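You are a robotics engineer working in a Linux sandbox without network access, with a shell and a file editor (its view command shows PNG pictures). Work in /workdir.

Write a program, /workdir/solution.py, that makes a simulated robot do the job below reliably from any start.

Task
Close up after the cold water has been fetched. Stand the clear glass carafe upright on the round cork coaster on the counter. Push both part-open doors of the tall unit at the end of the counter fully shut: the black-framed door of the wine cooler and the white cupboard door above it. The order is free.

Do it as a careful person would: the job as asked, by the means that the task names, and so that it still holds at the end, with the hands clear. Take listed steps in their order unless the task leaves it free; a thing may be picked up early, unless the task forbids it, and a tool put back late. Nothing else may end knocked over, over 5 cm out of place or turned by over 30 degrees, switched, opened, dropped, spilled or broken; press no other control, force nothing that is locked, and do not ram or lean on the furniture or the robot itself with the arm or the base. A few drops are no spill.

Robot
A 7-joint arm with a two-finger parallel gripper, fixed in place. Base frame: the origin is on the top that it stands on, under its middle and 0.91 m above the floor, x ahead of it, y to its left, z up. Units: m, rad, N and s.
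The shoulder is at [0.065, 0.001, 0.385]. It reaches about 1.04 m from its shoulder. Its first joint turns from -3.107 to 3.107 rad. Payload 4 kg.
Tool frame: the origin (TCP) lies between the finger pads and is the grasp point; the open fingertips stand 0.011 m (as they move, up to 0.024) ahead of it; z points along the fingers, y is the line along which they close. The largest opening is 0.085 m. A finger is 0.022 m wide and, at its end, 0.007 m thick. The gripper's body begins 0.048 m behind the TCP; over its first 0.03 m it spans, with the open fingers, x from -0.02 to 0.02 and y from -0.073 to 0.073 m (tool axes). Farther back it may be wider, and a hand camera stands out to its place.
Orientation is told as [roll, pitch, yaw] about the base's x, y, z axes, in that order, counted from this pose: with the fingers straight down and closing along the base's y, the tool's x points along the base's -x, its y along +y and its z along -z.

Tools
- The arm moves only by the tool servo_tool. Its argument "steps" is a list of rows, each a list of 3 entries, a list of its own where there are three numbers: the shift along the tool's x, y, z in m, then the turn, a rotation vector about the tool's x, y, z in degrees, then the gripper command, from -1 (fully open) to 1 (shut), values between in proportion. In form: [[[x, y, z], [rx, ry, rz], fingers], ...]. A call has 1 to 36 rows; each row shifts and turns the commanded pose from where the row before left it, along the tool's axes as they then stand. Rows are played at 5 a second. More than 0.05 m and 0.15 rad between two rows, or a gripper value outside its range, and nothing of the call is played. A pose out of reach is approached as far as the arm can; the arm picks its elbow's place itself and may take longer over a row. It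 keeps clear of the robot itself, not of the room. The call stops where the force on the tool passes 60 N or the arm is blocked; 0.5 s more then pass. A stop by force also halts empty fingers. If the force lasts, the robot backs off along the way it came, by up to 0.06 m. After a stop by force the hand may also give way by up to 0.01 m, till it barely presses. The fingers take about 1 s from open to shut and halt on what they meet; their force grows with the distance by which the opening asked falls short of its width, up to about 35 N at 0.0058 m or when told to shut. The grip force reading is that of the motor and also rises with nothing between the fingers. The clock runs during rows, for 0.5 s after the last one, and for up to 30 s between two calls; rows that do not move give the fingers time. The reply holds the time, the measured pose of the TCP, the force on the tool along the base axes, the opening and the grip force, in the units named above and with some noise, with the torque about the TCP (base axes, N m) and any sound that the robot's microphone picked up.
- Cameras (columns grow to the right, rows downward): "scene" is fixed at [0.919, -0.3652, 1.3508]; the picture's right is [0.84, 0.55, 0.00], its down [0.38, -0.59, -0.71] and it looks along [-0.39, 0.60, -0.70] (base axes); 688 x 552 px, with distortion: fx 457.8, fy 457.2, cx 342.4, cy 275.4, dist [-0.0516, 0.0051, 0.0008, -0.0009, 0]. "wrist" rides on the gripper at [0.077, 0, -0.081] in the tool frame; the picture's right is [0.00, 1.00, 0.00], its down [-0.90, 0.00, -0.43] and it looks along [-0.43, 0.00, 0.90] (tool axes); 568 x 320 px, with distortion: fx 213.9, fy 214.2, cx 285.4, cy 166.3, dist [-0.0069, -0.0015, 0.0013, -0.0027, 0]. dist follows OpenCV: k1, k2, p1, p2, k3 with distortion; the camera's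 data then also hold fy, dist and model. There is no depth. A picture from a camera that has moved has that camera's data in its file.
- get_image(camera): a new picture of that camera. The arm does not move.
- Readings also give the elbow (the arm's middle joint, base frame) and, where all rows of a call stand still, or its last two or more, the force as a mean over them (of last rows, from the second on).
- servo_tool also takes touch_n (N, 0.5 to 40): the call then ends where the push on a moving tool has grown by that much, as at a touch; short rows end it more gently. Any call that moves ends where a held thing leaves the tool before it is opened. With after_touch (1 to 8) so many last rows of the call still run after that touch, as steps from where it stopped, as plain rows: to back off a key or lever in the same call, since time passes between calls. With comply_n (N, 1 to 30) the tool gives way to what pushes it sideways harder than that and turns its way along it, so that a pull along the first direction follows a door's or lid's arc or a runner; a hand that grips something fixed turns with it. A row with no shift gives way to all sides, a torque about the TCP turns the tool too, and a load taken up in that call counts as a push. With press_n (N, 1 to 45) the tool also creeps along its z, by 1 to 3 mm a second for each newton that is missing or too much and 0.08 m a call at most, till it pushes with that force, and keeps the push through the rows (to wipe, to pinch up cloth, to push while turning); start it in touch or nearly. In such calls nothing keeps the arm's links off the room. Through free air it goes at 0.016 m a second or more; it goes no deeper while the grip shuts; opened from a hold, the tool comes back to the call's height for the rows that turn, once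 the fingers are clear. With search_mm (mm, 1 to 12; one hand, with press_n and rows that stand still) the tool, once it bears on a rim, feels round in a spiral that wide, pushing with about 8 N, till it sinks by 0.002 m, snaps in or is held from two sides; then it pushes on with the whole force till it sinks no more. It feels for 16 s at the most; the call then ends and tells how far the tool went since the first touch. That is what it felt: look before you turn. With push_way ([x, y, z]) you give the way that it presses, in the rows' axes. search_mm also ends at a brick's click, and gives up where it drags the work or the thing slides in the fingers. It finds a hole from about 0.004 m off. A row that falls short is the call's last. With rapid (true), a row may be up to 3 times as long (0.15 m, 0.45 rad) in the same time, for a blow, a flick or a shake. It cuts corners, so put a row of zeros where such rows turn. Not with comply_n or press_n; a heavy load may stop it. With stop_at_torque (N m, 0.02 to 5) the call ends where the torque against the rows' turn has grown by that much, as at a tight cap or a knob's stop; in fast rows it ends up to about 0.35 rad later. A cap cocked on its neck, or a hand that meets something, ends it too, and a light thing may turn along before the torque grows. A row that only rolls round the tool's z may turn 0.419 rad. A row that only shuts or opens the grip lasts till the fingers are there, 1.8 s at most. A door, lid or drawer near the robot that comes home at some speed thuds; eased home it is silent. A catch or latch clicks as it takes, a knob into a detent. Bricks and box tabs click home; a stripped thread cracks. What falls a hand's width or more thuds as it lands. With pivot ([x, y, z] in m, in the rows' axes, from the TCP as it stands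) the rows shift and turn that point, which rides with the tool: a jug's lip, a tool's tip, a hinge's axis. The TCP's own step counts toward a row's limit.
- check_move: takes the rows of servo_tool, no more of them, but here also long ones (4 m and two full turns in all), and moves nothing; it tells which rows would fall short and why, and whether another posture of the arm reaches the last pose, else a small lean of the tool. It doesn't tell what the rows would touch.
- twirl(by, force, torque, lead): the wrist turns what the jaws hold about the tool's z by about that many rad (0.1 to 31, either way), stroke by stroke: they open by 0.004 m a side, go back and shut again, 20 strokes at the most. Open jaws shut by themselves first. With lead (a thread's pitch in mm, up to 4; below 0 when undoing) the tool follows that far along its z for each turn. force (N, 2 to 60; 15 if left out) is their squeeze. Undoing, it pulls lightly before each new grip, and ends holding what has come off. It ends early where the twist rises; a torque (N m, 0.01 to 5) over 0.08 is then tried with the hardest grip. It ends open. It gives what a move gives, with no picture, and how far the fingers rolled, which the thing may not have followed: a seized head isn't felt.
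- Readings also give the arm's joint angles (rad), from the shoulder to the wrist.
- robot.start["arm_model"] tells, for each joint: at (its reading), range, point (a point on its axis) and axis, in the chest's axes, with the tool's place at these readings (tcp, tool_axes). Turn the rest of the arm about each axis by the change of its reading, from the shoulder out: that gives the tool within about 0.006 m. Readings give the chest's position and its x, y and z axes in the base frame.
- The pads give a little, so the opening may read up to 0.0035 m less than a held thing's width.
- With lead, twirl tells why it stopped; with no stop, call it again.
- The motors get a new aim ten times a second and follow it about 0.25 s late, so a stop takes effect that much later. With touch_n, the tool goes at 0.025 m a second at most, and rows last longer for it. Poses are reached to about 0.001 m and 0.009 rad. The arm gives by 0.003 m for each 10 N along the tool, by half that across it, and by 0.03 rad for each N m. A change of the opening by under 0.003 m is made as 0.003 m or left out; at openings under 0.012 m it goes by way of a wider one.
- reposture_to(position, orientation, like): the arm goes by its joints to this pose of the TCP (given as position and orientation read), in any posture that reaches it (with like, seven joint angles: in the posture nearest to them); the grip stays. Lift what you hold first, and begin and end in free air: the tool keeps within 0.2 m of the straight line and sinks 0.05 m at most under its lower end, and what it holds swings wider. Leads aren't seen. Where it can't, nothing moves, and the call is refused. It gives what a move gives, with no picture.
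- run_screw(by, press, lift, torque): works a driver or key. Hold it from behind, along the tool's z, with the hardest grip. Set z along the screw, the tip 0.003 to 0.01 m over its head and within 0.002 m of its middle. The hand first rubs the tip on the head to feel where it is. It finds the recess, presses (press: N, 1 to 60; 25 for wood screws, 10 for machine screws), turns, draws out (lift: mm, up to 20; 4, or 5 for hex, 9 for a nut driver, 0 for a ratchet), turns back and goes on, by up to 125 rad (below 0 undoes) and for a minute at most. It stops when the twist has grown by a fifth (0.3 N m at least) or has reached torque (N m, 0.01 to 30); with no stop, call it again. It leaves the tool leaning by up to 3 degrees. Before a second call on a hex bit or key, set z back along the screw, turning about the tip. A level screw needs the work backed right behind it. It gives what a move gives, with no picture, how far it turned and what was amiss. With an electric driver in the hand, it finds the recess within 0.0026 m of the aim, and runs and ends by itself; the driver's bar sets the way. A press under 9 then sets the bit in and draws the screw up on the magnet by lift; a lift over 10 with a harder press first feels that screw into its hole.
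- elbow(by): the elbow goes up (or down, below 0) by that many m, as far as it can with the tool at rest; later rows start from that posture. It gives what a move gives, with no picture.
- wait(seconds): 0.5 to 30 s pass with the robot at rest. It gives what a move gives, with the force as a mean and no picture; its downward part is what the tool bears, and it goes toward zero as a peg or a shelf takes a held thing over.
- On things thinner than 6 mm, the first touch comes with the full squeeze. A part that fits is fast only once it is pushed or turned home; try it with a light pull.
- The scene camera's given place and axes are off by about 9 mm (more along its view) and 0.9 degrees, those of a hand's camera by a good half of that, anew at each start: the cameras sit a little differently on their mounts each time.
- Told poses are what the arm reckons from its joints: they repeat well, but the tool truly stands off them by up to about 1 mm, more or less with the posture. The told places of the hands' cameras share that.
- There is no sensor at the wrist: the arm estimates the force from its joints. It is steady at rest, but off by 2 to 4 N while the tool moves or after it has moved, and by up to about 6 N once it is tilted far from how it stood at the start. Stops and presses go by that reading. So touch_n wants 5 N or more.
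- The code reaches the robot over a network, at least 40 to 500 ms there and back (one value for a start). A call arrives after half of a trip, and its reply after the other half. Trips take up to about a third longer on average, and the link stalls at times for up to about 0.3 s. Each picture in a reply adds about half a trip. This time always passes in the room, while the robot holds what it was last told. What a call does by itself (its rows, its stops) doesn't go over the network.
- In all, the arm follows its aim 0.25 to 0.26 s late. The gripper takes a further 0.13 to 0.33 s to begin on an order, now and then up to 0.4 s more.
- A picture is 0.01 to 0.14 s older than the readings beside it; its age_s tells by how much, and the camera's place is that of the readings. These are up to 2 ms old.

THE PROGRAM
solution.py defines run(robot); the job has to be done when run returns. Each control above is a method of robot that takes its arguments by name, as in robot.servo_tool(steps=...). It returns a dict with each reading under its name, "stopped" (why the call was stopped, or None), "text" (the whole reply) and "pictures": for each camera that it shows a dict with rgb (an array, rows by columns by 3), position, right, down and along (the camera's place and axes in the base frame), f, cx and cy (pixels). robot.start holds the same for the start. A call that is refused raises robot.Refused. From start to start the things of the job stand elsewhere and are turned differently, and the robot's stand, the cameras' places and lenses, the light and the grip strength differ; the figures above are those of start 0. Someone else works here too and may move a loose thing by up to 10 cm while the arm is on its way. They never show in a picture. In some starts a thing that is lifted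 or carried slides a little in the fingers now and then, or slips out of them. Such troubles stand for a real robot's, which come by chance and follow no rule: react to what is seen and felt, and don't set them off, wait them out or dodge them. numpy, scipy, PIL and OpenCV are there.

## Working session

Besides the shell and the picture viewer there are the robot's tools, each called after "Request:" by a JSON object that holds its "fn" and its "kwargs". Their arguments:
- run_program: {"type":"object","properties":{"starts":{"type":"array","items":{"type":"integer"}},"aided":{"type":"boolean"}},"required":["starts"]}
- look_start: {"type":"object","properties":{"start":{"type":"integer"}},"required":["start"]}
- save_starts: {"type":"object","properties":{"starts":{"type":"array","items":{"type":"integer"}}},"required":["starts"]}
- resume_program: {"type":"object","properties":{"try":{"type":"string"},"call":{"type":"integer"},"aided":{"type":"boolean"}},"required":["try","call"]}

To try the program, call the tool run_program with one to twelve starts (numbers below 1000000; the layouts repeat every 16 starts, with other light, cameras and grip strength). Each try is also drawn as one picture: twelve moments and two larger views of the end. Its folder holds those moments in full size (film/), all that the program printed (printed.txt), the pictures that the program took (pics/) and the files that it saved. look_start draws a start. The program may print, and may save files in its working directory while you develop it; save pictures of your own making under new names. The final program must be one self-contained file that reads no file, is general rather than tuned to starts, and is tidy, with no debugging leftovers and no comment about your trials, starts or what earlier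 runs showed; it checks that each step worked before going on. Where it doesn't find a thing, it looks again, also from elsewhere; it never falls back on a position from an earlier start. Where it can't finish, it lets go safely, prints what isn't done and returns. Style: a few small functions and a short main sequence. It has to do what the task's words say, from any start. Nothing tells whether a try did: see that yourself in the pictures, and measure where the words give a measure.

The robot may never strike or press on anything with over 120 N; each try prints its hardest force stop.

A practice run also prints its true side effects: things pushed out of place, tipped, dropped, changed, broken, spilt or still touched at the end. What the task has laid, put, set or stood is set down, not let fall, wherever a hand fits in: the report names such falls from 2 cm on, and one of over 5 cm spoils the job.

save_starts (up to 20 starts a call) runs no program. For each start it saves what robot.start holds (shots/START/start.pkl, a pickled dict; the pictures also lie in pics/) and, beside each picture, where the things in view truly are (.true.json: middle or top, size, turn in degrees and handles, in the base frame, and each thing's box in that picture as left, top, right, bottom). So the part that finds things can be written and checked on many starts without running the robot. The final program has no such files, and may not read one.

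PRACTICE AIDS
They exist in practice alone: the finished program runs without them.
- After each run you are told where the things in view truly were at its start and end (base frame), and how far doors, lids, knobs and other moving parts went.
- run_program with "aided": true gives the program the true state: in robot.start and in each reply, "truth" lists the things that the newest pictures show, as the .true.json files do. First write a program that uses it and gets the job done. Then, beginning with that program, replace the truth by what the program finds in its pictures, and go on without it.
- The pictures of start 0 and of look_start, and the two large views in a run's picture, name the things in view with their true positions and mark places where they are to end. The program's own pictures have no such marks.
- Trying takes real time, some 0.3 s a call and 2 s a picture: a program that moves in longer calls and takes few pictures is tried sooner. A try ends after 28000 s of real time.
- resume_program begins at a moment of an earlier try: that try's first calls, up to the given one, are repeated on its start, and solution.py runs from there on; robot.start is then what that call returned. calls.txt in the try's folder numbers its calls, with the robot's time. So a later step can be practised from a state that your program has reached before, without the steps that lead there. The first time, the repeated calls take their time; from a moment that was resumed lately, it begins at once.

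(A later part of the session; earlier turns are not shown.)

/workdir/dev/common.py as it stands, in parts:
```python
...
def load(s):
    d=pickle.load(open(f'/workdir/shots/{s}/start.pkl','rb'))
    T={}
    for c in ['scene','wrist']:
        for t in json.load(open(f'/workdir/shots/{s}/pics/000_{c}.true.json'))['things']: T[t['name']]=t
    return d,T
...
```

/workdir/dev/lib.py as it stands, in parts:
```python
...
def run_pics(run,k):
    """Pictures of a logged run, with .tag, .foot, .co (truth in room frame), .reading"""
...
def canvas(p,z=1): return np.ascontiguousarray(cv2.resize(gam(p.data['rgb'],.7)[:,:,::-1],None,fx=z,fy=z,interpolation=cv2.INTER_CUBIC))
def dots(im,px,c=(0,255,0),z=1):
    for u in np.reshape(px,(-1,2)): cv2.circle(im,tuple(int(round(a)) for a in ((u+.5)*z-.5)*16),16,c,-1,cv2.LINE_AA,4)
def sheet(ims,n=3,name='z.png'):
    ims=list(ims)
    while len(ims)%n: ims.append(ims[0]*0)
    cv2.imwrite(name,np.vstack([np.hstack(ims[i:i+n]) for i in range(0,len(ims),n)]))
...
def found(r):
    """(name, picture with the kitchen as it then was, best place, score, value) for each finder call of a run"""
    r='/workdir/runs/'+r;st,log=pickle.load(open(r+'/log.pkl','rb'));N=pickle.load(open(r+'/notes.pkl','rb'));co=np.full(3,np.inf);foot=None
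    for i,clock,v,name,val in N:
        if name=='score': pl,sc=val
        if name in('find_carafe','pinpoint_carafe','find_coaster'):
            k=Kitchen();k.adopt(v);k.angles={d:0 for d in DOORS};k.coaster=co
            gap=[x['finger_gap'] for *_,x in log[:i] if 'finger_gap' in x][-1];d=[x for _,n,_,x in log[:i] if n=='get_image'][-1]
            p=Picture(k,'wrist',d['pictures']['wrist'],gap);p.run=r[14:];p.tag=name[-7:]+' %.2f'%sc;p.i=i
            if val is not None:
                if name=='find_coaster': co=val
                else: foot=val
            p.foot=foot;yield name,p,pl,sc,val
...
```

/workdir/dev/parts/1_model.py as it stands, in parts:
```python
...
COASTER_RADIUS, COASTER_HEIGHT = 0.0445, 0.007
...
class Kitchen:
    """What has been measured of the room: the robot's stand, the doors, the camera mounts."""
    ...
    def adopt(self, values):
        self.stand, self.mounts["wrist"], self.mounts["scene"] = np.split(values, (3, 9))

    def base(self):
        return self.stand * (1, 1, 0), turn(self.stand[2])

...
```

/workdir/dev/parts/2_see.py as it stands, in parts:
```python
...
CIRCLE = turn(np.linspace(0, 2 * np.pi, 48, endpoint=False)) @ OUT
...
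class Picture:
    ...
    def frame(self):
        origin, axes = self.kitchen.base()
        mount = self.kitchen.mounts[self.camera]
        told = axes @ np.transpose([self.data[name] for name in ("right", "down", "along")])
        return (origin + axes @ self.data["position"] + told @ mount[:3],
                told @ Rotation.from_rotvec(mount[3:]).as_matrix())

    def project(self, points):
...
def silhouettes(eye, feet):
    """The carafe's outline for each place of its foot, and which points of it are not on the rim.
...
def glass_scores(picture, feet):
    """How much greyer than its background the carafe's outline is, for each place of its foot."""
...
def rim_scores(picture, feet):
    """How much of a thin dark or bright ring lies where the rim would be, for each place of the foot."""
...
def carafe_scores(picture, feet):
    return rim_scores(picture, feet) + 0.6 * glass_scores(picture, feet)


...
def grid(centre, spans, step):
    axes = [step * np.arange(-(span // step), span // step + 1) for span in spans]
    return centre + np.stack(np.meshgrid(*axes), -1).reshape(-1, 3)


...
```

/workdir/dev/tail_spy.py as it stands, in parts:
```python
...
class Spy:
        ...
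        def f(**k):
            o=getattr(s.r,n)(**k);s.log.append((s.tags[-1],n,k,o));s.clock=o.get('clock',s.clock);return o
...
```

```bash
cd /workdir/dev; rm -f z.png; cat > x.py <<'E'
from lib import *
r='../runs/018_start109';N=pickle.load(open(r+'/notes.pkl','rb'));k=Kitchen();k.adopt(N[-1][2]);P=run_pics(r,k);ims=[]
o,A=k.base();foot=o+A@np.array([.151,.387,0])
for p in P:
    if p.tag in('hover','grip'):
        G=grid(foot,(.004,.004,.004),.001);S=carafe_scores(p,G);f=G[S.argmax()]
        im=canvas(p);dots(im,silhouettes(p.frame()[0],f[None])[0][0,::3] is None or p.project(silhouettes(p.frame()[0],f[None])[0][0,::3]),(0,0,255));cv2.putText(im,'%s rim %.2f glass %.2f'%(p.tag,rim_scores(p,f[None])[0],glass_scores(p,f[None])[0]),(5,20),0,.6,(0,255,0),2);ims.append(im)
print([(n[4][0]*1000).round().tolist()+[round(n[4][1],2)] for n,m in zip(N,N[1:]) if n[3]=='score' and m[3] in('TROUBLE','pinpoint_carafe')],foot)
for name,p,pl,sc,val in found('018_start110'):
    if name=='find_coaster' and .4<sc<.45: im=canvas(p);dots(im,p.project(pl+COASTER_RADIUS*CIRCLE[::3]),(0,0,255));ims.append(im)
sheet(ims,3)
E
OMP_NUM_THREADS=1 python x.py
```

```text
[[-316.0, -77.0, -2.0, np.float64(0.46)], [-316.0, -77.0, -1.0, np.float64(0.5)], [-315.0, -77.0, 0.0, np.float64(0.47)], [-314.0, -77.0, 4.0, np.float64(0.69)], [-315.0, -75.0, 1.0, np.float64(0.45)], [-315.0, -77.0, 2.0, np.float64(0.49)], [-315.0, -77.0, 1.0, np.float64(0.46)], [-315.0, -76.0, 2.0, np.float64(0.56)], [-315.0, -76.0, 1.0, np.float64(0.42)], [-315.0, -77.0, 0.0, np.float64(0.44)]] [-0.316 -0.076  0.   ]
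```

View /workdir/dev/z.png

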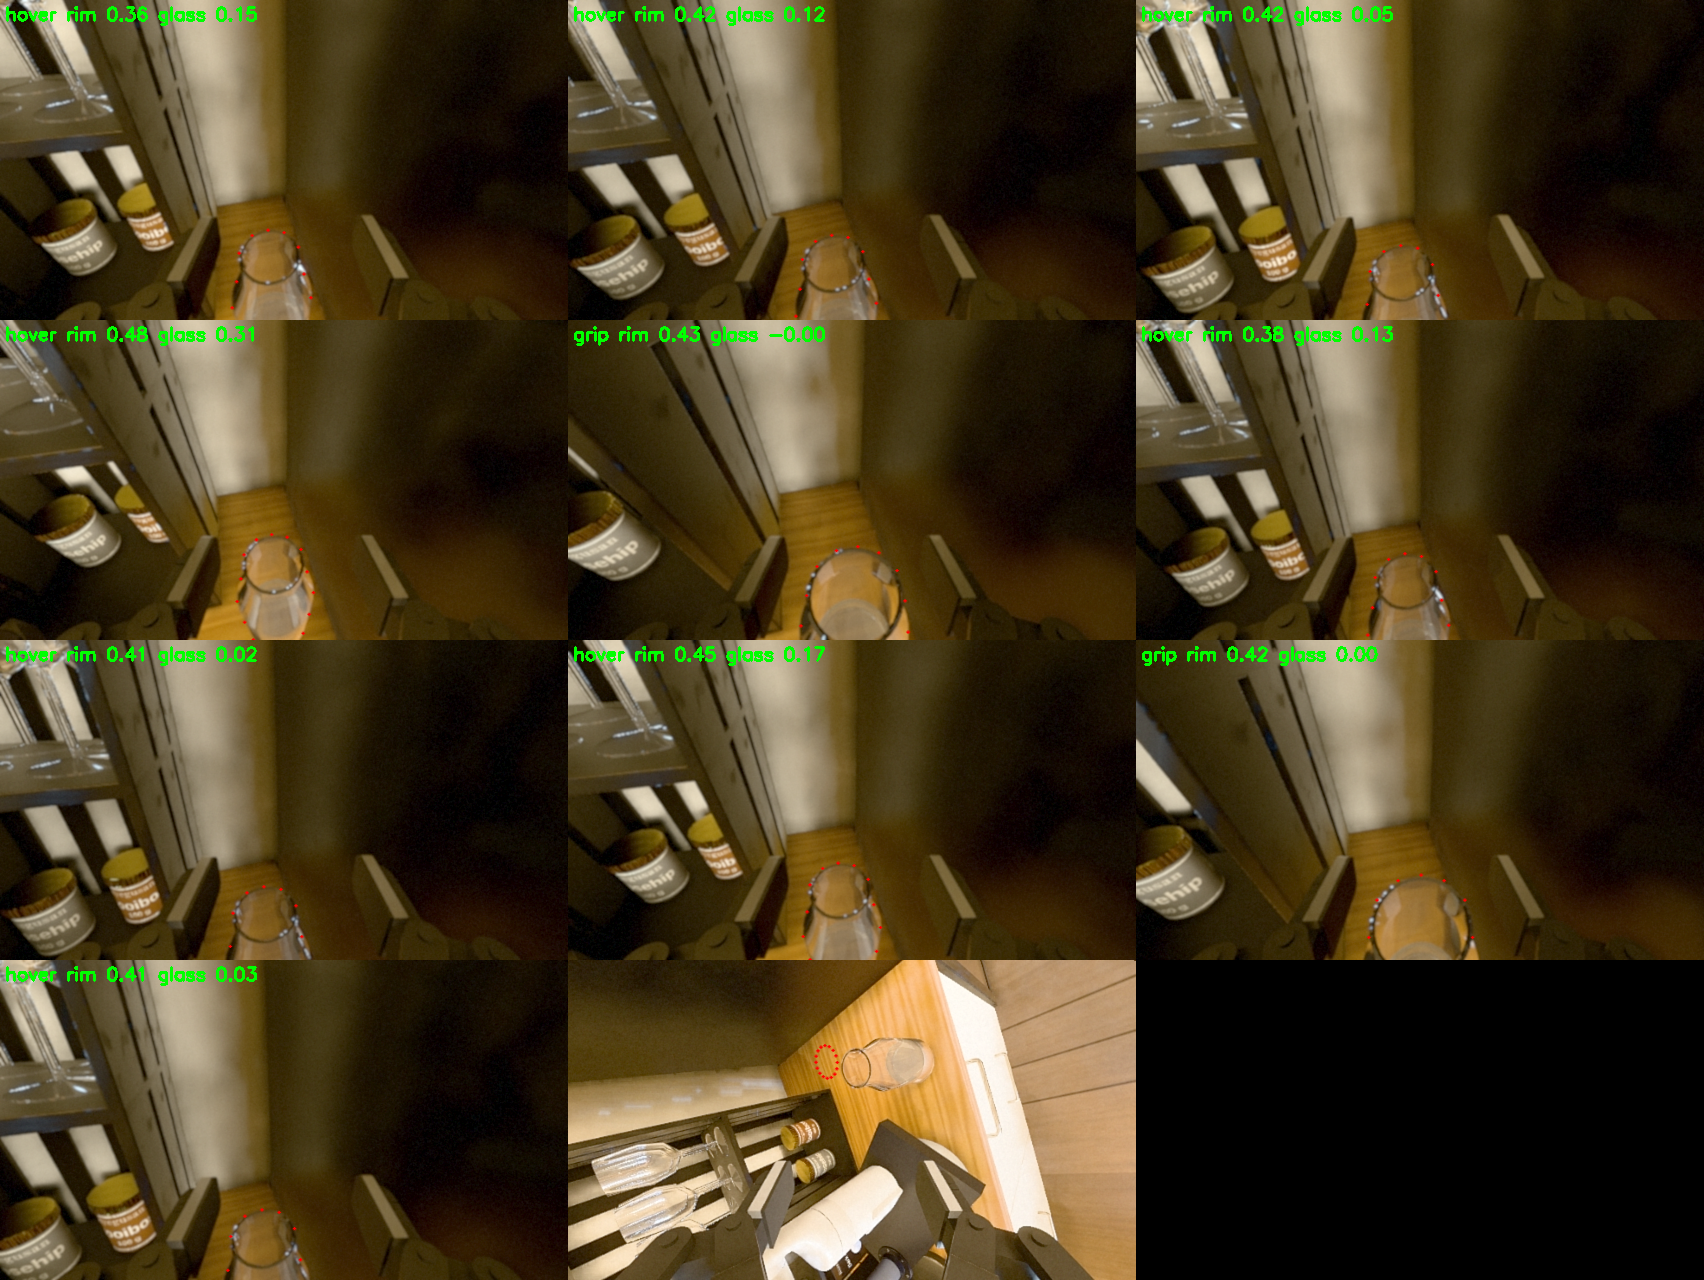

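```bash
cd /workdir/dev; wc parts/*.py; cat parts/1_model.py parts/2_see.py
```

```text
  237  1445 11667 parts/1_model.py
  296  1988 15415 parts/2_see.py
  250  1568 12726 parts/3_plan.py
   94   448  4249 parts/4_move.py
  185   885  7749 parts/5_steps.py
 1062  6334 51806 total
"""Push the wine cooler and cupboard doors shut and stand the carafe on the coaster.

All places are in the room frame: its origin is the corner where the counter's front
edge meets the tall unit, x points out into the room, y along the counter towards the
unit and z up. The constants are sizes of the furniture and of the robot. Where the
robot stands, how far the doors are open and where carafe and coaster are is measured.
"""
from collections import namedtuple
from functools import partial

import cv2
import numpy as np
from scipy.ndimage import map_coordinates, maximum_filter
from scipy.optimize import least_squares
from scipy.spatial import cKDTree
from scipy.spatial.transform import Rotation

Door = namedtuple("Door", "name hinge leaf handle push_heights shade")
DOORS = (
    Door("wine cooler door", (-0.011, 0.590, 0), ((-0.045, -0.585, -0.81), (0, 0, 0.652)),
         ((0, -0.565, -0.05), (0.045, -0.545, 0.33)), (0.42, 0.61), 1),
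    Door("cupboard door", (-0.020, 0.601, 0), ((-0.018, -0.595, 0.72), (0, 0, 1.33)),
         ((0, -0.556, 0.74), (0.04, -0.54, 0.92)), (0.75, 1.0), -1),
)
FURNITURE = (                                       # boxes as (low corner, high corner)
    ((-1, -3, -1), (0.015, 0, 0)),                  # counter with its handles
    ((-1, 0, -1), (-0.04, 0.63, 1.5)),              # tall unit
    ((-1, -3, -1), (-0.595, 1, 3)),                 # wall
    ((-1, -0.47, 0), (-0.356, -0.158, 1.4)),        # high crate shelf
    ((-1, -0.85, 0), (-0.356, -0.47, 0.95)),        # low crate shelves and jug
    ((-1, -3, 0), (-0.05, -0.6, 0.36)),             # kettle and appliances
)
WORKTOP = ((-0.6, -0.4, 0), (0, 0, 0.19))           # room that the carafe may take up
DOOR_SWEEP = ((-1, 0, -1), (0.65, 0.65, 1.4))       # room that an unmeasured door may take up
PLATE = ((-0.0894, -0.13, 0), (0.1207, 0.216, 0.101))  # the robot's stand, in its base frame
PLATE_UNDERSIDE = 0.0685
MAST_HEAD = ((-0.075, 0.115, 0.8), (0.025, 0.235, 0.9))
POSTS = (((-0.054, 0.17), 0.85, 0.03), ((0.06, 0), 0.39, 0.07))  # place, height, radius

CARAFE_RADIUS, NECK_WIDTH, RIM_RADIUS, RIM_HEIGHT = 0.043, 0.056, 0.0263, 0.186
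COASTER_RADIUS, COASTER_HEIGHT = 0.0445, 0.007
WIDE, AROUND_NECK, ON_NECK, SHUT = 0.085, 0.07, 0.048, 0.0  # finger openings
CENTRED = 0.015                                     # how near to its place the carafe must stand
CARRY_HEIGHT, HOVER_HEIGHT = 0.012, 0.1
CAMERA_PLACE = np.array([0.077, 0, -0.081])         # wrist camera, in the tool frame
CAMERA_AXES = np.array([[0, 1, 0], [-0.9022, 0, -0.4313], [-0.4313, 0, 0.9022]]).T
FINGERS_DOWN = np.diag([-1.0, 1, -1])
OUT, ALONG, UP = np.eye(3)

rng = np.random.default_rng(0)
norm = np.linalg.norm


class Trouble(Exception):
    """A step did not work out."""


# ---------------------------------------------------------------- geometry

def turn(angle, axis=UP):
    """Rotation matrices about one axis, for any array of angles."""
    cross = np.cross(np.eye(3), axis)
    angle = np.asarray(angle, float)[..., None, None]
    return np.eye(3) + np.sin(angle) * cross + (1 - np.cos(angle)) * (cross @ cross)


def apply(axes, vectors):
    return np.einsum("...ij,...j->...i", axes, vectors)


def unit(vectors):
    return vectors / (norm(vectors, axis=-1, keepdims=True) + 1e-12)


def box_distance(points, boxes):
    """Distance from each point to the nearest of some boxes."""
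    columns = np.ascontiguousarray(np.moveaxis(points, -1, 0))
    squares = [sum((c - np.clip(c, a, b)) ** 2 for c, a, b in zip(columns, *box)) for box in boxes]
    return np.sqrt(np.min(squares, axis=0))


def carafe_box(foot):
    return foot - 0.048, foot + (0.048, 0.048, 0.2)


def hand_balls(opening):
    """Balls (x, y, z, radius) that cover the hand; the first two are the fingertips."""
    ahead = np.sqrt(0.0575 ** 2 - (opening / 2 - 0.0057) ** 2) - 0.044
    pairs = [(0, opening / 2 + 0.004, ahead, 0.012),
             (0.087, 0.005, -0.092, 0.016), (0.056, 0.032, -0.155, 0.017),
             (-0.044, 0.009, -0.09, 0.008), (-0.044, 0.009, -0.112, 0.008)]
    for x in (-0.008, 0.008):
        pairs += [(x, opening / 2 + 0.0255, ahead - 0.039, 0.006), (x, 0.062, ahead - 0.087, 0.007)]
    body = [(0, 0, z, 0.038) for z in np.linspace(-0.1, -0.28, 8)] + [(0, 0, -0.055, 0.022)]
    return np.array([(x, side * y, z, r) for x, y, z, r in pairs for side in (-1, 1)] + body)


class Kitchen:
    """What has been measured of the room: the robot's stand, the doors, the camera mounts."""

    def __init__(self):
        self.stand = np.zeros(3)                    # x, y and heading of the base frame
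        self.mounts = {"wrist": np.zeros(6), "scene": np.zeros(6)}
        self.angles = {}
        self.coaster = np.full(3, np.inf)           # the middle of its top, once it has been seen
        self.pictures = []

    def values(self):
        return np.r_[self.stand, self.mounts["wrist"], self.mounts["scene"]]

    def adopt(self, values):
        self.stand, self.mounts["wrist"], self.mounts["scene"] = np.split(values, (3, 9))

    def base(self):
        return self.stand * (1, 1, 0), turn(self.stand[2])

    def distance(self, points, boxes=(), angles=None):
        """Distance from points to the furniture, the doors, the stand and further boxes."""
        origin, axes = self.base()
        local = (points - origin) @ axes
        if len(self.angles) < len(DOORS):
            boxes += (DOOR_SWEEP,)
        found = [box_distance(points, FURNITURE + boxes), box_distance(local, (PLATE, MAST_HEAD))]
        for place, height, radius in POSTS:
            found.append(box_distance(local, [((*place, 0), (*place, height))]) - radius)
        for door, angle in {**self.angles, **(angles or {})}.items():
            local = apply(turn(-angle), points - door.hinge)
            found.append(box_distance(local, (door.leaf, door.handle)))
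        return np.min(found, axis=0)

    def from_coaster(self, places):
        return norm((places - self.coaster)[..., :2], axis=-1)

    def room_for_carafe(self, feet):
        return self.distance(feet + 0.07 * UP) - CARAFE_RADIUS


class Arm:
    """Kinematics in the room frame; a posture is seven joint angles, in arrays of any shape."""

    def __init__(self, start, kitchen):
        model, chest = start["arm_model"], np.array(start["chest position"])
        self.kitchen = kitchen
        self.at = np.array(model["at"])
        self.low, self.high = np.transpose(model["range"])
        self.points = model["point"] + chest
        self.axes = unit(np.array(model["axis"]))
        self.tcp = model["tcp"] + chest
        self.tool = Rotation.from_matrix(np.transpose(model["tool_axes"])).as_matrix()
        shoulder, elbow, wrist = self.points[[1, 3, 5]]
        balls = [(2, p, 0.058) for p in np.linspace(shoulder, elbow, 9)[4:]]
        balls += [(2, elbow + side * self.axes[3], 0.058) for side in (-0.03, 0.03)]
        balls += zip([3] * 7, np.linspace(elbow, wrist, 9)[1:8], np.linspace(0.058, 0.042, 7))
        balls += [(4, wrist + side * self.axes[5], 0.04) for side in (-0.02, 0.02)]
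        self.links, self.centres, self.radii = map(np.array, zip(*balls))

    def frames(self, postures):
        """How each link is turned and shifted from where the model has it."""
        shift, axes = self.kitchen.base()
        turns, shifts = [], []
        for i, (point, axis) in enumerate(zip(self.points, self.axes)):
            joint = axes @ point + shift
            axes = axes @ turn(postures[..., i] - self.at[i], axis)
            shift = joint - axes @ point
            turns.append(axes)
            shifts.append(shift)
        return np.stack(turns, -3), np.stack(shifts, -2)

    def pose(self, postures):
        return self.pose_and_jacobian(postures)[:2]

    def pose_and_jacobian(self, postures):
        turns, shifts = self.frames(postures)
        place = turns[..., 6, :, :] @ self.tcp + shifts[..., 6, :]
        axes = apply(turns, self.axes)
        levers = place[..., None, :] - apply(turns, self.points) - shifts
        jacobian = np.concatenate([np.cross(axes, levers), axes], -1).swapaxes(-1, -2)
        return place, turns[..., 6, :, :] @ self.tool, jacobian

    @staticmethod
    def least_motion(jacobian, twist):
        square = jacobian @ jacobian.swapaxes(-1, -2) + 1e-6 * np.eye(6)
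        return (jacobian.swapaxes(-1, -2) @ np.linalg.solve(square, twist[..., None]))[..., 0]

    def solve(self, postures, places, axes, rounds):
        """Move postures to tool poses as the robot does; also tells which of them arrive."""
        for _ in range(rounds):
            place, tool, jacobian = self.pose_and_jacobian(postures)
            spin = np.cross(tool, axes, axis=-2).sum(-1) / 2
            step = self.least_motion(jacobian, np.concatenate([places - place, spin], -1))
            size = norm(step, axis=-1)
            postures = postures + step / np.maximum(1, size / 0.6)[..., None]
        return postures, (size < 0.01) & (norm(tool - axes, axis=(-2, -1)) < 0.1)

    def postures_for(self, places, axes):
        """A random posture for each pose that has one, and the indices of those poses."""
        seeds = rng.uniform(self.low, self.high, (len(places), 7))
        postures, arrived = self.solve(seeds, places, axes, 25)
        postures = (postures + np.pi) % (2 * np.pi) - np.pi
        chosen = np.flatnonzero(arrived & (self.strain(postures) < 0.95))
        return postures[chosen], chosen

    def trace(self, postures, places, axes):
        """The postures along tool paths (path, step, ...), and which paths can be followed."""
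        steps, possible = [], np.ones(len(places), bool)
        axes = np.broadcast_to(axes, places.shape + (3,))
        for i in range(places.shape[1]):
            postures, arrived = self.solve(postures, places[:, i], axes[:, i], 3)
            possible &= arrived
            steps.append(postures)
        return np.stack(steps, 1), possible

    def strain(self, postures):
        """Above 1 where the arm is nearly singular or would steer away from a joint limit."""
        jacobian = self.pose_and_jacobian(postures)[2]
        relief = np.clip(postures, self.low + 0.45, self.high - 0.45) - postures
        drift = norm(relief - self.least_motion(jacobian, apply(jacobian, relief)), axis=-1)
        agility = np.sqrt(abs(np.linalg.det(jacobian @ jacobian.swapaxes(-1, -2))))
        return np.max([abs(relief).max(-1) / 0.37, drift / 0.09, 2 - agility / 0.015], axis=0)

    def clearance(self, postures, opening, boxes=(), angles=None, strain=1.0, tips=True):
        """Free room round the arm; postures with more than that strain have none."""
        hand = hand_balls(opening)[0 if tips else 2:]
        turns, shifts = self.frames(postures)
        links = np.r_[self.links, [6] * len(hand)]
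        centres = np.vstack([self.centres, self.tcp + hand[:, :3] @ self.tool.T])
        balls = apply(turns[..., links, :, :], centres) + shifts[..., links, :]
        room = self.kitchen.distance(balls, boxes, angles) - np.r_[self.radii, hand[:, 3]]
        own = norm(balls[..., links == 6, :] - balls[..., :1, :], axis=-1) - hand[:, 3] - 0.09
        spare_reach = 0.09 * postures[..., 3:4] ** 2
        least = np.concatenate([room, own, spare_reach], -1).min(-1)
        return np.where(self.strain(postures) < strain, least, -1.0)

    def room_along(self, postures, places, axes, opening, **options):
        """The clearance at each step of tool paths; there is none on paths out of reach."""
        traced, possible = self.trace(postures, places, axes)
        return np.where(possible[:, None], self.clearance(traced, opening, **options), -1.0)


# ---------------------------------------------------------------- seeing

Edge = namedtuple("Edge", "start end brighter channel")
EDGES = (
    Edge((-0.58, 0, 0), (-0.07, 0, 0), -ALONG, "wood"),                          # foot of the tall unit
    Edge((-0.3566, -0.36, 0), (-0.3566, -0.167, 0), OUT, "wood"),                # foot of the crate
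    Edge((-0.5986, -0.14, 0), (-0.5986, -0.02, 0), -OUT, "grey"),                # foot of the wall
    Edge((-0.0017, -0.6, -0.0405), (-0.0017, -0.02, -0.0405), UP, "wood"),       # counter over drawers
    Edge((-0.0173, -0.009, -0.78), (-0.0173, -0.009, -0.06), -ALONG, "light"),   # end of the drawers
    Edge((-0.019, -0.8, -0.8163), (-0.019, -0.02, -0.8163), UP, "light"),        # bottom of the drawers
    Edge((-0.58, 0.002, 0.72), (-0.05, 0.002, 0.72), UP, "light"),               # cupboard over cooler
)
SIGHT_BLOCKS = (((-1, -3, -0.035), (-0.002, 0, -0.001)), ((-1, 0.003, -1), (-0.053, 0.6, 1.4)),
                ((-1, -0.47, -1), (-0.358, -0.16, 1.16)), ((-1, -3, -0.8), (-0.025, 0, -0.01)))
STAND_BLOCKS = (((-0.089, -0.124, 0.069), (0.12, 0.215, 0.1)), ((-0.07, -0.1, -1), (0.1, 0.1, 0.07)),
                ((0.01, -0.05, 0.1), (0.115, 0.05, 0.44)), ((-0.082, 0.142, 0.1), (-0.026, 0.198, 0.9)))
STEP = ((-1.5, -0.5), (-0.75, -0.5), (0.75, 0.5), (1.5, 0.5))
CIRCLE = turn(np.linspace(0, 2 * np.pi, 48, endpoint=False)) @ OUT


def blocks(box, eye, points):
    """Whether a box lies between the eye and each point."""
    a, b = ((corner - eye) / (points - eye + 1e-9) for corner in box)
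    return np.maximum(np.minimum(a, b).max(-1), 0) < np.minimum(np.maximum(a, b).min(-1), 1)


def square_to(steps):
    return steps[..., ::-1] * (1, -1)


class Picture:
    """A picture and the way from places in the room to its pixels."""

    def __init__(self, kitchen, camera, data, opening):
        self.kitchen, self.camera, self.data, self.opening = kitchen, camera, data, opening
        red, green, blue = cv2.split(cv2.GaussianBlur(np.float32(data["rgb"]), (0, 0), 0.8))
        self.channels = {"light": np.sqrt((red + green + blue) / 765), "wood": (red - blue) / 255,
                         "grey": (blue + 2) / (red + 25), "pale": (green + 0.4 * blue + 20) / (red + 25)}

    def frame(self):
        origin, axes = self.kitchen.base()
        mount = self.kitchen.mounts[self.camera]
        told = axes @ np.transpose([self.data[name] for name in ("right", "down", "along")])
        return (origin + axes @ self.data["position"] + told @ mount[:3],
                told @ Rotation.from_rotvec(mount[3:]).as_matrix())

    def project(self, points):
        eye, axes = self.frame()
        x, y, z = np.moveaxis((points - eye) @ axes, -1, 0)
        x, y = np.clip((x, y) / np.maximum(z, 1e-6), -2, 2)
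        data, square = self.data, x * x + y * y
        k1, k2, p1, p2, k3 = data["dist"]
        gain = 1 + square * (k1 + square * (k2 + square * k3)) + 2 * (p1 * y + p2 * x)
        return np.stack([data["cx"] + data["f"] * (x * gain + p2 * square),
                         data["cy"] + data["fy"] * (y * gain + p1 * square)], -1)

    def shows(self, pixels):
        """Which pixels lie in the picture and are not covered by the fingers."""
        column, row = np.moveaxis(pixels, -1, 0)
        height, width = self.channels["light"].shape
        inside = (column > 4) & (column < width - 5) & (row > 4) & (row < height - 5)
        between = (abs(column - self.data["cx"]) < 880 * self.opening - 12) & (row < 295)
        return inside & ((row < 188) | between | (self.camera != "wrist"))

    def sees(self, points):
        eye, (origin, axes) = self.frame()[0], self.kitchen.base()
        hidden = [blocks(box, eye, points) for box in SIGHT_BLOCKS]
        hidden += [blocks(box, (eye - origin) @ axes, (points - origin) @ axes) for box in STAND_BLOCKS]
        return self.shows(self.project(points)) & ~np.any(hidden, axis=0)

    def sample(self, channel, pixels):
        return map_coordinates(self.channels[channel].T, np.moveaxis(pixels, -1, 0), order=1, mode="nearest")

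    def match(self, channel, pixels, steps, pattern):
        """How well a pattern of (offset, weight), laid along the steps, fits at each pixel."""
        return sum(weight * self.sample(channel, pixels + offset * steps) for offset, weight in pattern)

    def across(self, points, tangents, sides):
        """The pixels of points on a curve, and unit steps across the curve towards one side."""
        pixels = self.project(points)
        along, aside = (self.project(points + 1e-4 * way) - pixels for way in (tangents, sides))
        steps = square_to(unit(along))
        return pixels, steps * np.sign(np.sum(steps * aside, -1, keepdims=True))


def stand_scores(picture, stands, width):
    """How well the room's edges fit a picture for each of these guesses of the stand."""
    origin, axes = picture.kitchen.base()
    into_base, scores = turn(stands[..., 2]) @ axes.T, 0
    for edge in EDGES:
        points = np.linspace(edge.start, edge.end, int(norm(np.subtract(edge.end, edge.start)) / 0.06))
        sides = [picture.project((points + side * edge.brighter - (stands * (1, 1, 0))[..., None, :]) @ into_base + origin)
                 for side in (width, -width)]
        step = picture.sample(edge.channel, sides[0]) - picture.sample(edge.channel, sides[1])
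        scores += (np.tanh(step / 0.2) * picture.shows(sides[0]) * picture.shows(sides[1])).sum(-1)
    return scores


def outlines(picture):
    """The edges of the furniture and those of the robot's plate, as a picture would show them."""
    eye, (origin, axes) = picture.frame()[0], picture.kitchen.base()
    found = list(EDGES)
    (x0, y0, _), (x1, y1, top) = PLATE
    for start, end, outward in (((x1, y0), (x1, y1), OUT), ((x0, y1), (x1, y1), ALONG), ((x0, y0), (x1, y0), -ALONG)):
        height = PLATE_UNDERSIDE if ((eye - origin) @ axes - (*start, 0)) @ outward > 0 else top
        found.append(Edge(origin + axes @ (*start, height), origin + axes @ (*end, height), axes @ outward, "wood"))
    return found


def edge_points(picture):
    return np.linspace(*zip(*[edge[:2] for edge in outlines(picture)]), 24, axis=1)


def strongest(picture, channel, pixels, steps, window, pattern):
    """Where along the steps from each pixel a pattern fits best, and how well."""
    offsets = np.linspace(-window, window, 41)
    lines = pixels[:, None] + offsets[:, None] * steps[:, None]
    fit = picture.match(channel, lines, steps[:, None], pattern)
    best = fit.argmax(1)
    return lines[np.arange(len(best)), best], fit.max(1) * (abs(offsets[best]) < window)


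def match_edges(picture, window):
    """Which edge points a picture shows, at which pixels, and the steps across the edges."""
    matches = []
    for edge, points in zip(outlines(picture), edge_points(picture)):
        pixels, steps = picture.across(points, points[-1] - points[0], edge.brighter)
        found, contrast = strongest(picture, edge.channel, pixels, steps, window, STEP)
        matches.append((picture.sees(points) & (contrast > 0.03), found, steps))
    return [np.array(part) for part in zip(*matches)]


def fit_kitchen(kitchen, windows):
    """Fit the stand and the cameras' mounts to the edges in all pictures so far."""
    spread = np.r_[0.1, 0.1, 0.1, [0.005] * 3, [0.01] * 3, [0.01] * 3, [0.016] * 3]
    expected = np.r_[kitchen.stand, np.zeros(12)]

    def misfit(values):
        kitchen.adopt(values)
        return np.concatenate([np.sum((picture.project(edge_points(picture)) - found) * steps, -1)[used]
                               for picture, (used, found, steps) in zip(kitchen.pictures, matches)])

    def cost(values):
        return np.r_[soften(2.5 * misfit(values) / window, 0.5), (values - expected) / spread]

    for window in windows:
        matches = [match_edges(picture, window) for picture in kitchen.pictures]
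        left = misfit(least_squares(cost, kitchen.values(), x_scale=spread, max_nfev=15).x)
    return np.count_nonzero(abs(left) < 1)


def soften(errors, scale):
    """Errors whose squares grow only slowly beyond a scale, so that outliers count little."""
    return np.sign(errors) * scale * np.sqrt(np.log1p((errors / scale) ** 2))


def locate_stand(kitchen):
    """Find where on the counter the robot stands, from the latest picture of each camera."""
    stands = np.moveaxis(np.mgrid[-0.36:0:0.02, -0.8:-0.24:0.02, -np.pi:np.pi:0.04], 0, -1)
    scene, wrist = (stand_scores(picture, stands, 0.025) for picture in kitchen.pictures[-2:])
    ranks = np.argsort(-wrist - maximum_filter(scene, (5, 5, 1)), axis=None)
    fits = {}
    for stand in stands.reshape(-1, 3)[ranks[np.arange(8) ** 2]]:
        kitchen.adopt(np.r_[stand, np.zeros(12)])
        matched = fit_kitchen(kitchen, (20, 12, 6, 3))
        fits[matched] = kitchen.values()
    kitchen.adopt(fits[max(fits)])
    return max(fits)


def door_scores(picture, door, angles):
    """How clearly the outline round a door's free corner stands out in a picture, for each angle."""
    (inner, free, low), (outer, _, high) = door.leaf
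    corner, beyond = (high, UP) if low < 0 else (low, -UP)
    eyes = apply(turn(-angles), picture.frame()[0] - door.hinge) - (0, free, corner)
    scores = []
    for along, outward in ((-0.25 * beyond, -ALONG), (0.4 * ALONG, beyond)):
        faces = np.where((eyes @ OUT > 0) == (eyes @ outward > 0), inner, outer)
        line = (0, free, corner) + np.outer(np.linspace(0, 1, 30), along) + faces[:, None, None] * OUT
        points, tangents, outwards = (np.atleast_2d(local) @ turn(-angles) for local in (line, along, outward))
        pixels, steps = picture.across(door.hinge + points, tangents, outwards)
        contrast = door.shade * picture.match("light", pixels, 2 * steps, STEP)
        scores.append(np.mean(np.tanh(contrast / 0.2) * picture.sees(door.hinge + points), axis=1))
    return maximum_filter(scores, (1, 9)).sum(0)


def find_door(picture, door):
    """Note how far a door is open, if the picture shows that clearly."""
    angles = np.arange(0, 1.4, 0.002)
    scores = door_scores(picture, door, angles)
    if scores.max() > 1.1:
        picture.kitchen.angles.setdefault(door, np.median(angles[scores > scores.max() - 0.05]))


def silhouettes(eye, feet):
    """The carafe's outline for each place of its foot, and which points of it are not on the rim.

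    The carafe is a pile of discs; each is cast from the eye onto the plane at half its height.
    """
    heights, middle = np.r_[np.linspace(0.003, 0.115, 8), 0.138, 0.16, RIM_HEIGHT], RIM_HEIGHT / 2
    radii = np.interp(heights, (0.115, 0.16), (CARAFE_RADIUS, NECK_WIDTH / 2))
    toward = eye - feet
    aside, above = norm(toward[:, :2], axis=1, keepdims=True), toward[:, 2:]
    scales = (above - middle) / (above - heights)
    rays = unit(CIRCLE * (1 + 2 * aside / above * OUT)[:, None])
    along, across = ((aside * (1 - scales))[:, None] * rays[..., i, None] for i in (0, 1))
    chords = (scales * radii)[:, None] ** 2 - across ** 2
    reach = (along + np.sqrt(abs(chords))) * (chords > 0)
    outline = reach.max(-1, keepdims=True) * rays @ turn(-np.arctan2(toward[:, 1], toward[:, 0]))
    return feet[:, None] + middle * UP + outline, reach[..., -1] < reach.max(-1)


def glass_scores(picture, feet):
    """How much greyer than its background the carafe's outline is, for each place of its foot."""
    points, glass = silhouettes(picture.frame()[0], feet)
    pixels = picture.project(points)
    inward = 3 * square_to(unit(np.roll(pixels, -1, 1) - np.roll(pixels, 1, 1)))
    contrast = np.tanh(picture.match("grey", pixels, inward, STEP) / 0.1)
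    return np.sum(contrast * glass * picture.sees(points), axis=1) / np.maximum(glass.sum(1), 30)


def rim_scores(picture, feet):
    """How much of a thin dark or bright ring lies where the rim would be, for each place of the foot."""
    points = feet[:, None] + RIM_HEIGHT * UP + RIM_RADIUS * CIRCLE
    pixels, steps = picture.across(points, np.cross(UP, CIRCLE), CIRCLE)
    steps *= 1 + 0.35 / norm(points - picture.frame()[0], axis=-1, keepdims=True)
    lights = [picture.sample("light", pixels + side * steps) for side in (0, -1, 1)]
    return np.mean(np.tanh(abs(lights[0] - np.median(lights, axis=0)) / 0.06), axis=1)


def carafe_scores(picture, feet):
    return rim_scores(picture, feet) + 0.6 * glass_scores(picture, feet)


def coaster_scores(picture, centres, foot):
    """How clearly a pale disc stands out from the wood at each place, leaving out the carafe."""
    points = centres[:, None] + COASTER_RADIUS * CIRCLE
    pixels, steps = picture.across(points, np.cross(UP, CIRCLE), -CIRCLE)
    band = np.array([points - 0.012 * CIRCLE, points + 0.012 * CIRCLE])
    seen = np.all(picture.sees(band) & ~blocks(carafe_box(foot), picture.frame()[0], band), axis=0)
    seen &= points @ OUT < -0.006

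    def slopes(channel, width, noise):
        inward, sideways = (picture.match(channel, pixels, width * way, STEP) for way in (steps, square_to(steps)))
        return np.array([inward, abs(sideways)]) / np.sqrt(inward ** 2 + sideways ** 2 + noise ** 2)

    pale, light = slopes("pale", 2, 0.015), abs(slopes("light", 1, 0.008))
    return np.sum((pale[0] - pale[1] + (light[0] - light[1]) / 2) * seen, axis=1) / (seen.sum(1) + 20)


def grid(centre, spans, step):
    axes = [step * np.arange(-(span // step), span // step + 1) for span in spans]
    return centre + np.stack(np.meshgrid(*axes), -1).reshape(-1, 3)


def best_place(scores_of, places, least, rise=0.0):
    """The place near one of these that scores best, or None if it scores too little."""
    scores = np.concatenate([scores_of(part) for part in np.array_split(places, len(places) // 2000 + 1)])
    places = np.vstack([grid(place, (0.0022, 0.0022, rise), 0.0007) for place in places[np.argsort(-scores)[:30]]])
    scores = scores_of(places)
    return places[scores.argmax()] if scores.max() > least else None


def counter_places(kitchen):
    """Places on the counter between the robot and the tall unit where a thing has room."""
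    places = grid((-0.29, -0.24, 0), (0.275, 0.21, 0), 0.003)
    clear = box_distance(places + 0.07 * UP, FURNITURE) > 0.038
    return places[clear & (norm(places - kitchen.base()[0], axis=1) > 0.14)]


def find_carafe(picture):
    """The place of the carafe's foot, anywhere on the counter."""
    kitchen = picture.kitchen
    places = counter_places(kitchen)
    places = places[kitchen.room_for_carafe(places) > -0.01]
    places[kitchen.from_coaster(places) < COASTER_RADIUS] += COASTER_HEIGHT * UP
    return best_place(partial(carafe_scores, picture), places, 0.5)


def pinpoint_carafe(picture, foot):
    """The place of the carafe's foot, from a picture taken close above it."""
    places = grid(foot * (1, 1, 0) + 0.003 * UP, (0.04, 0.04, 0.006), 0.002)
    foot = best_place(partial(carafe_scores, picture), places, 0.55, rise=0.001)
    if foot is None:
        raise Trouble("the carafe is not where it was seen")
    return foot


def find_coaster(picture, foot):
    """The middle of the coaster's top; one that should be under the carafe has to show more clearly."""
    kitchen = picture.kitchen
    places = counter_places(kitchen) + COASTER_HEIGHT * UP
    least = 0.45 if kitchen.from_coaster(foot) < CENTRED else 0.36
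    return best_place(partial(coaster_scores, picture, foot=foot), places, least)
```

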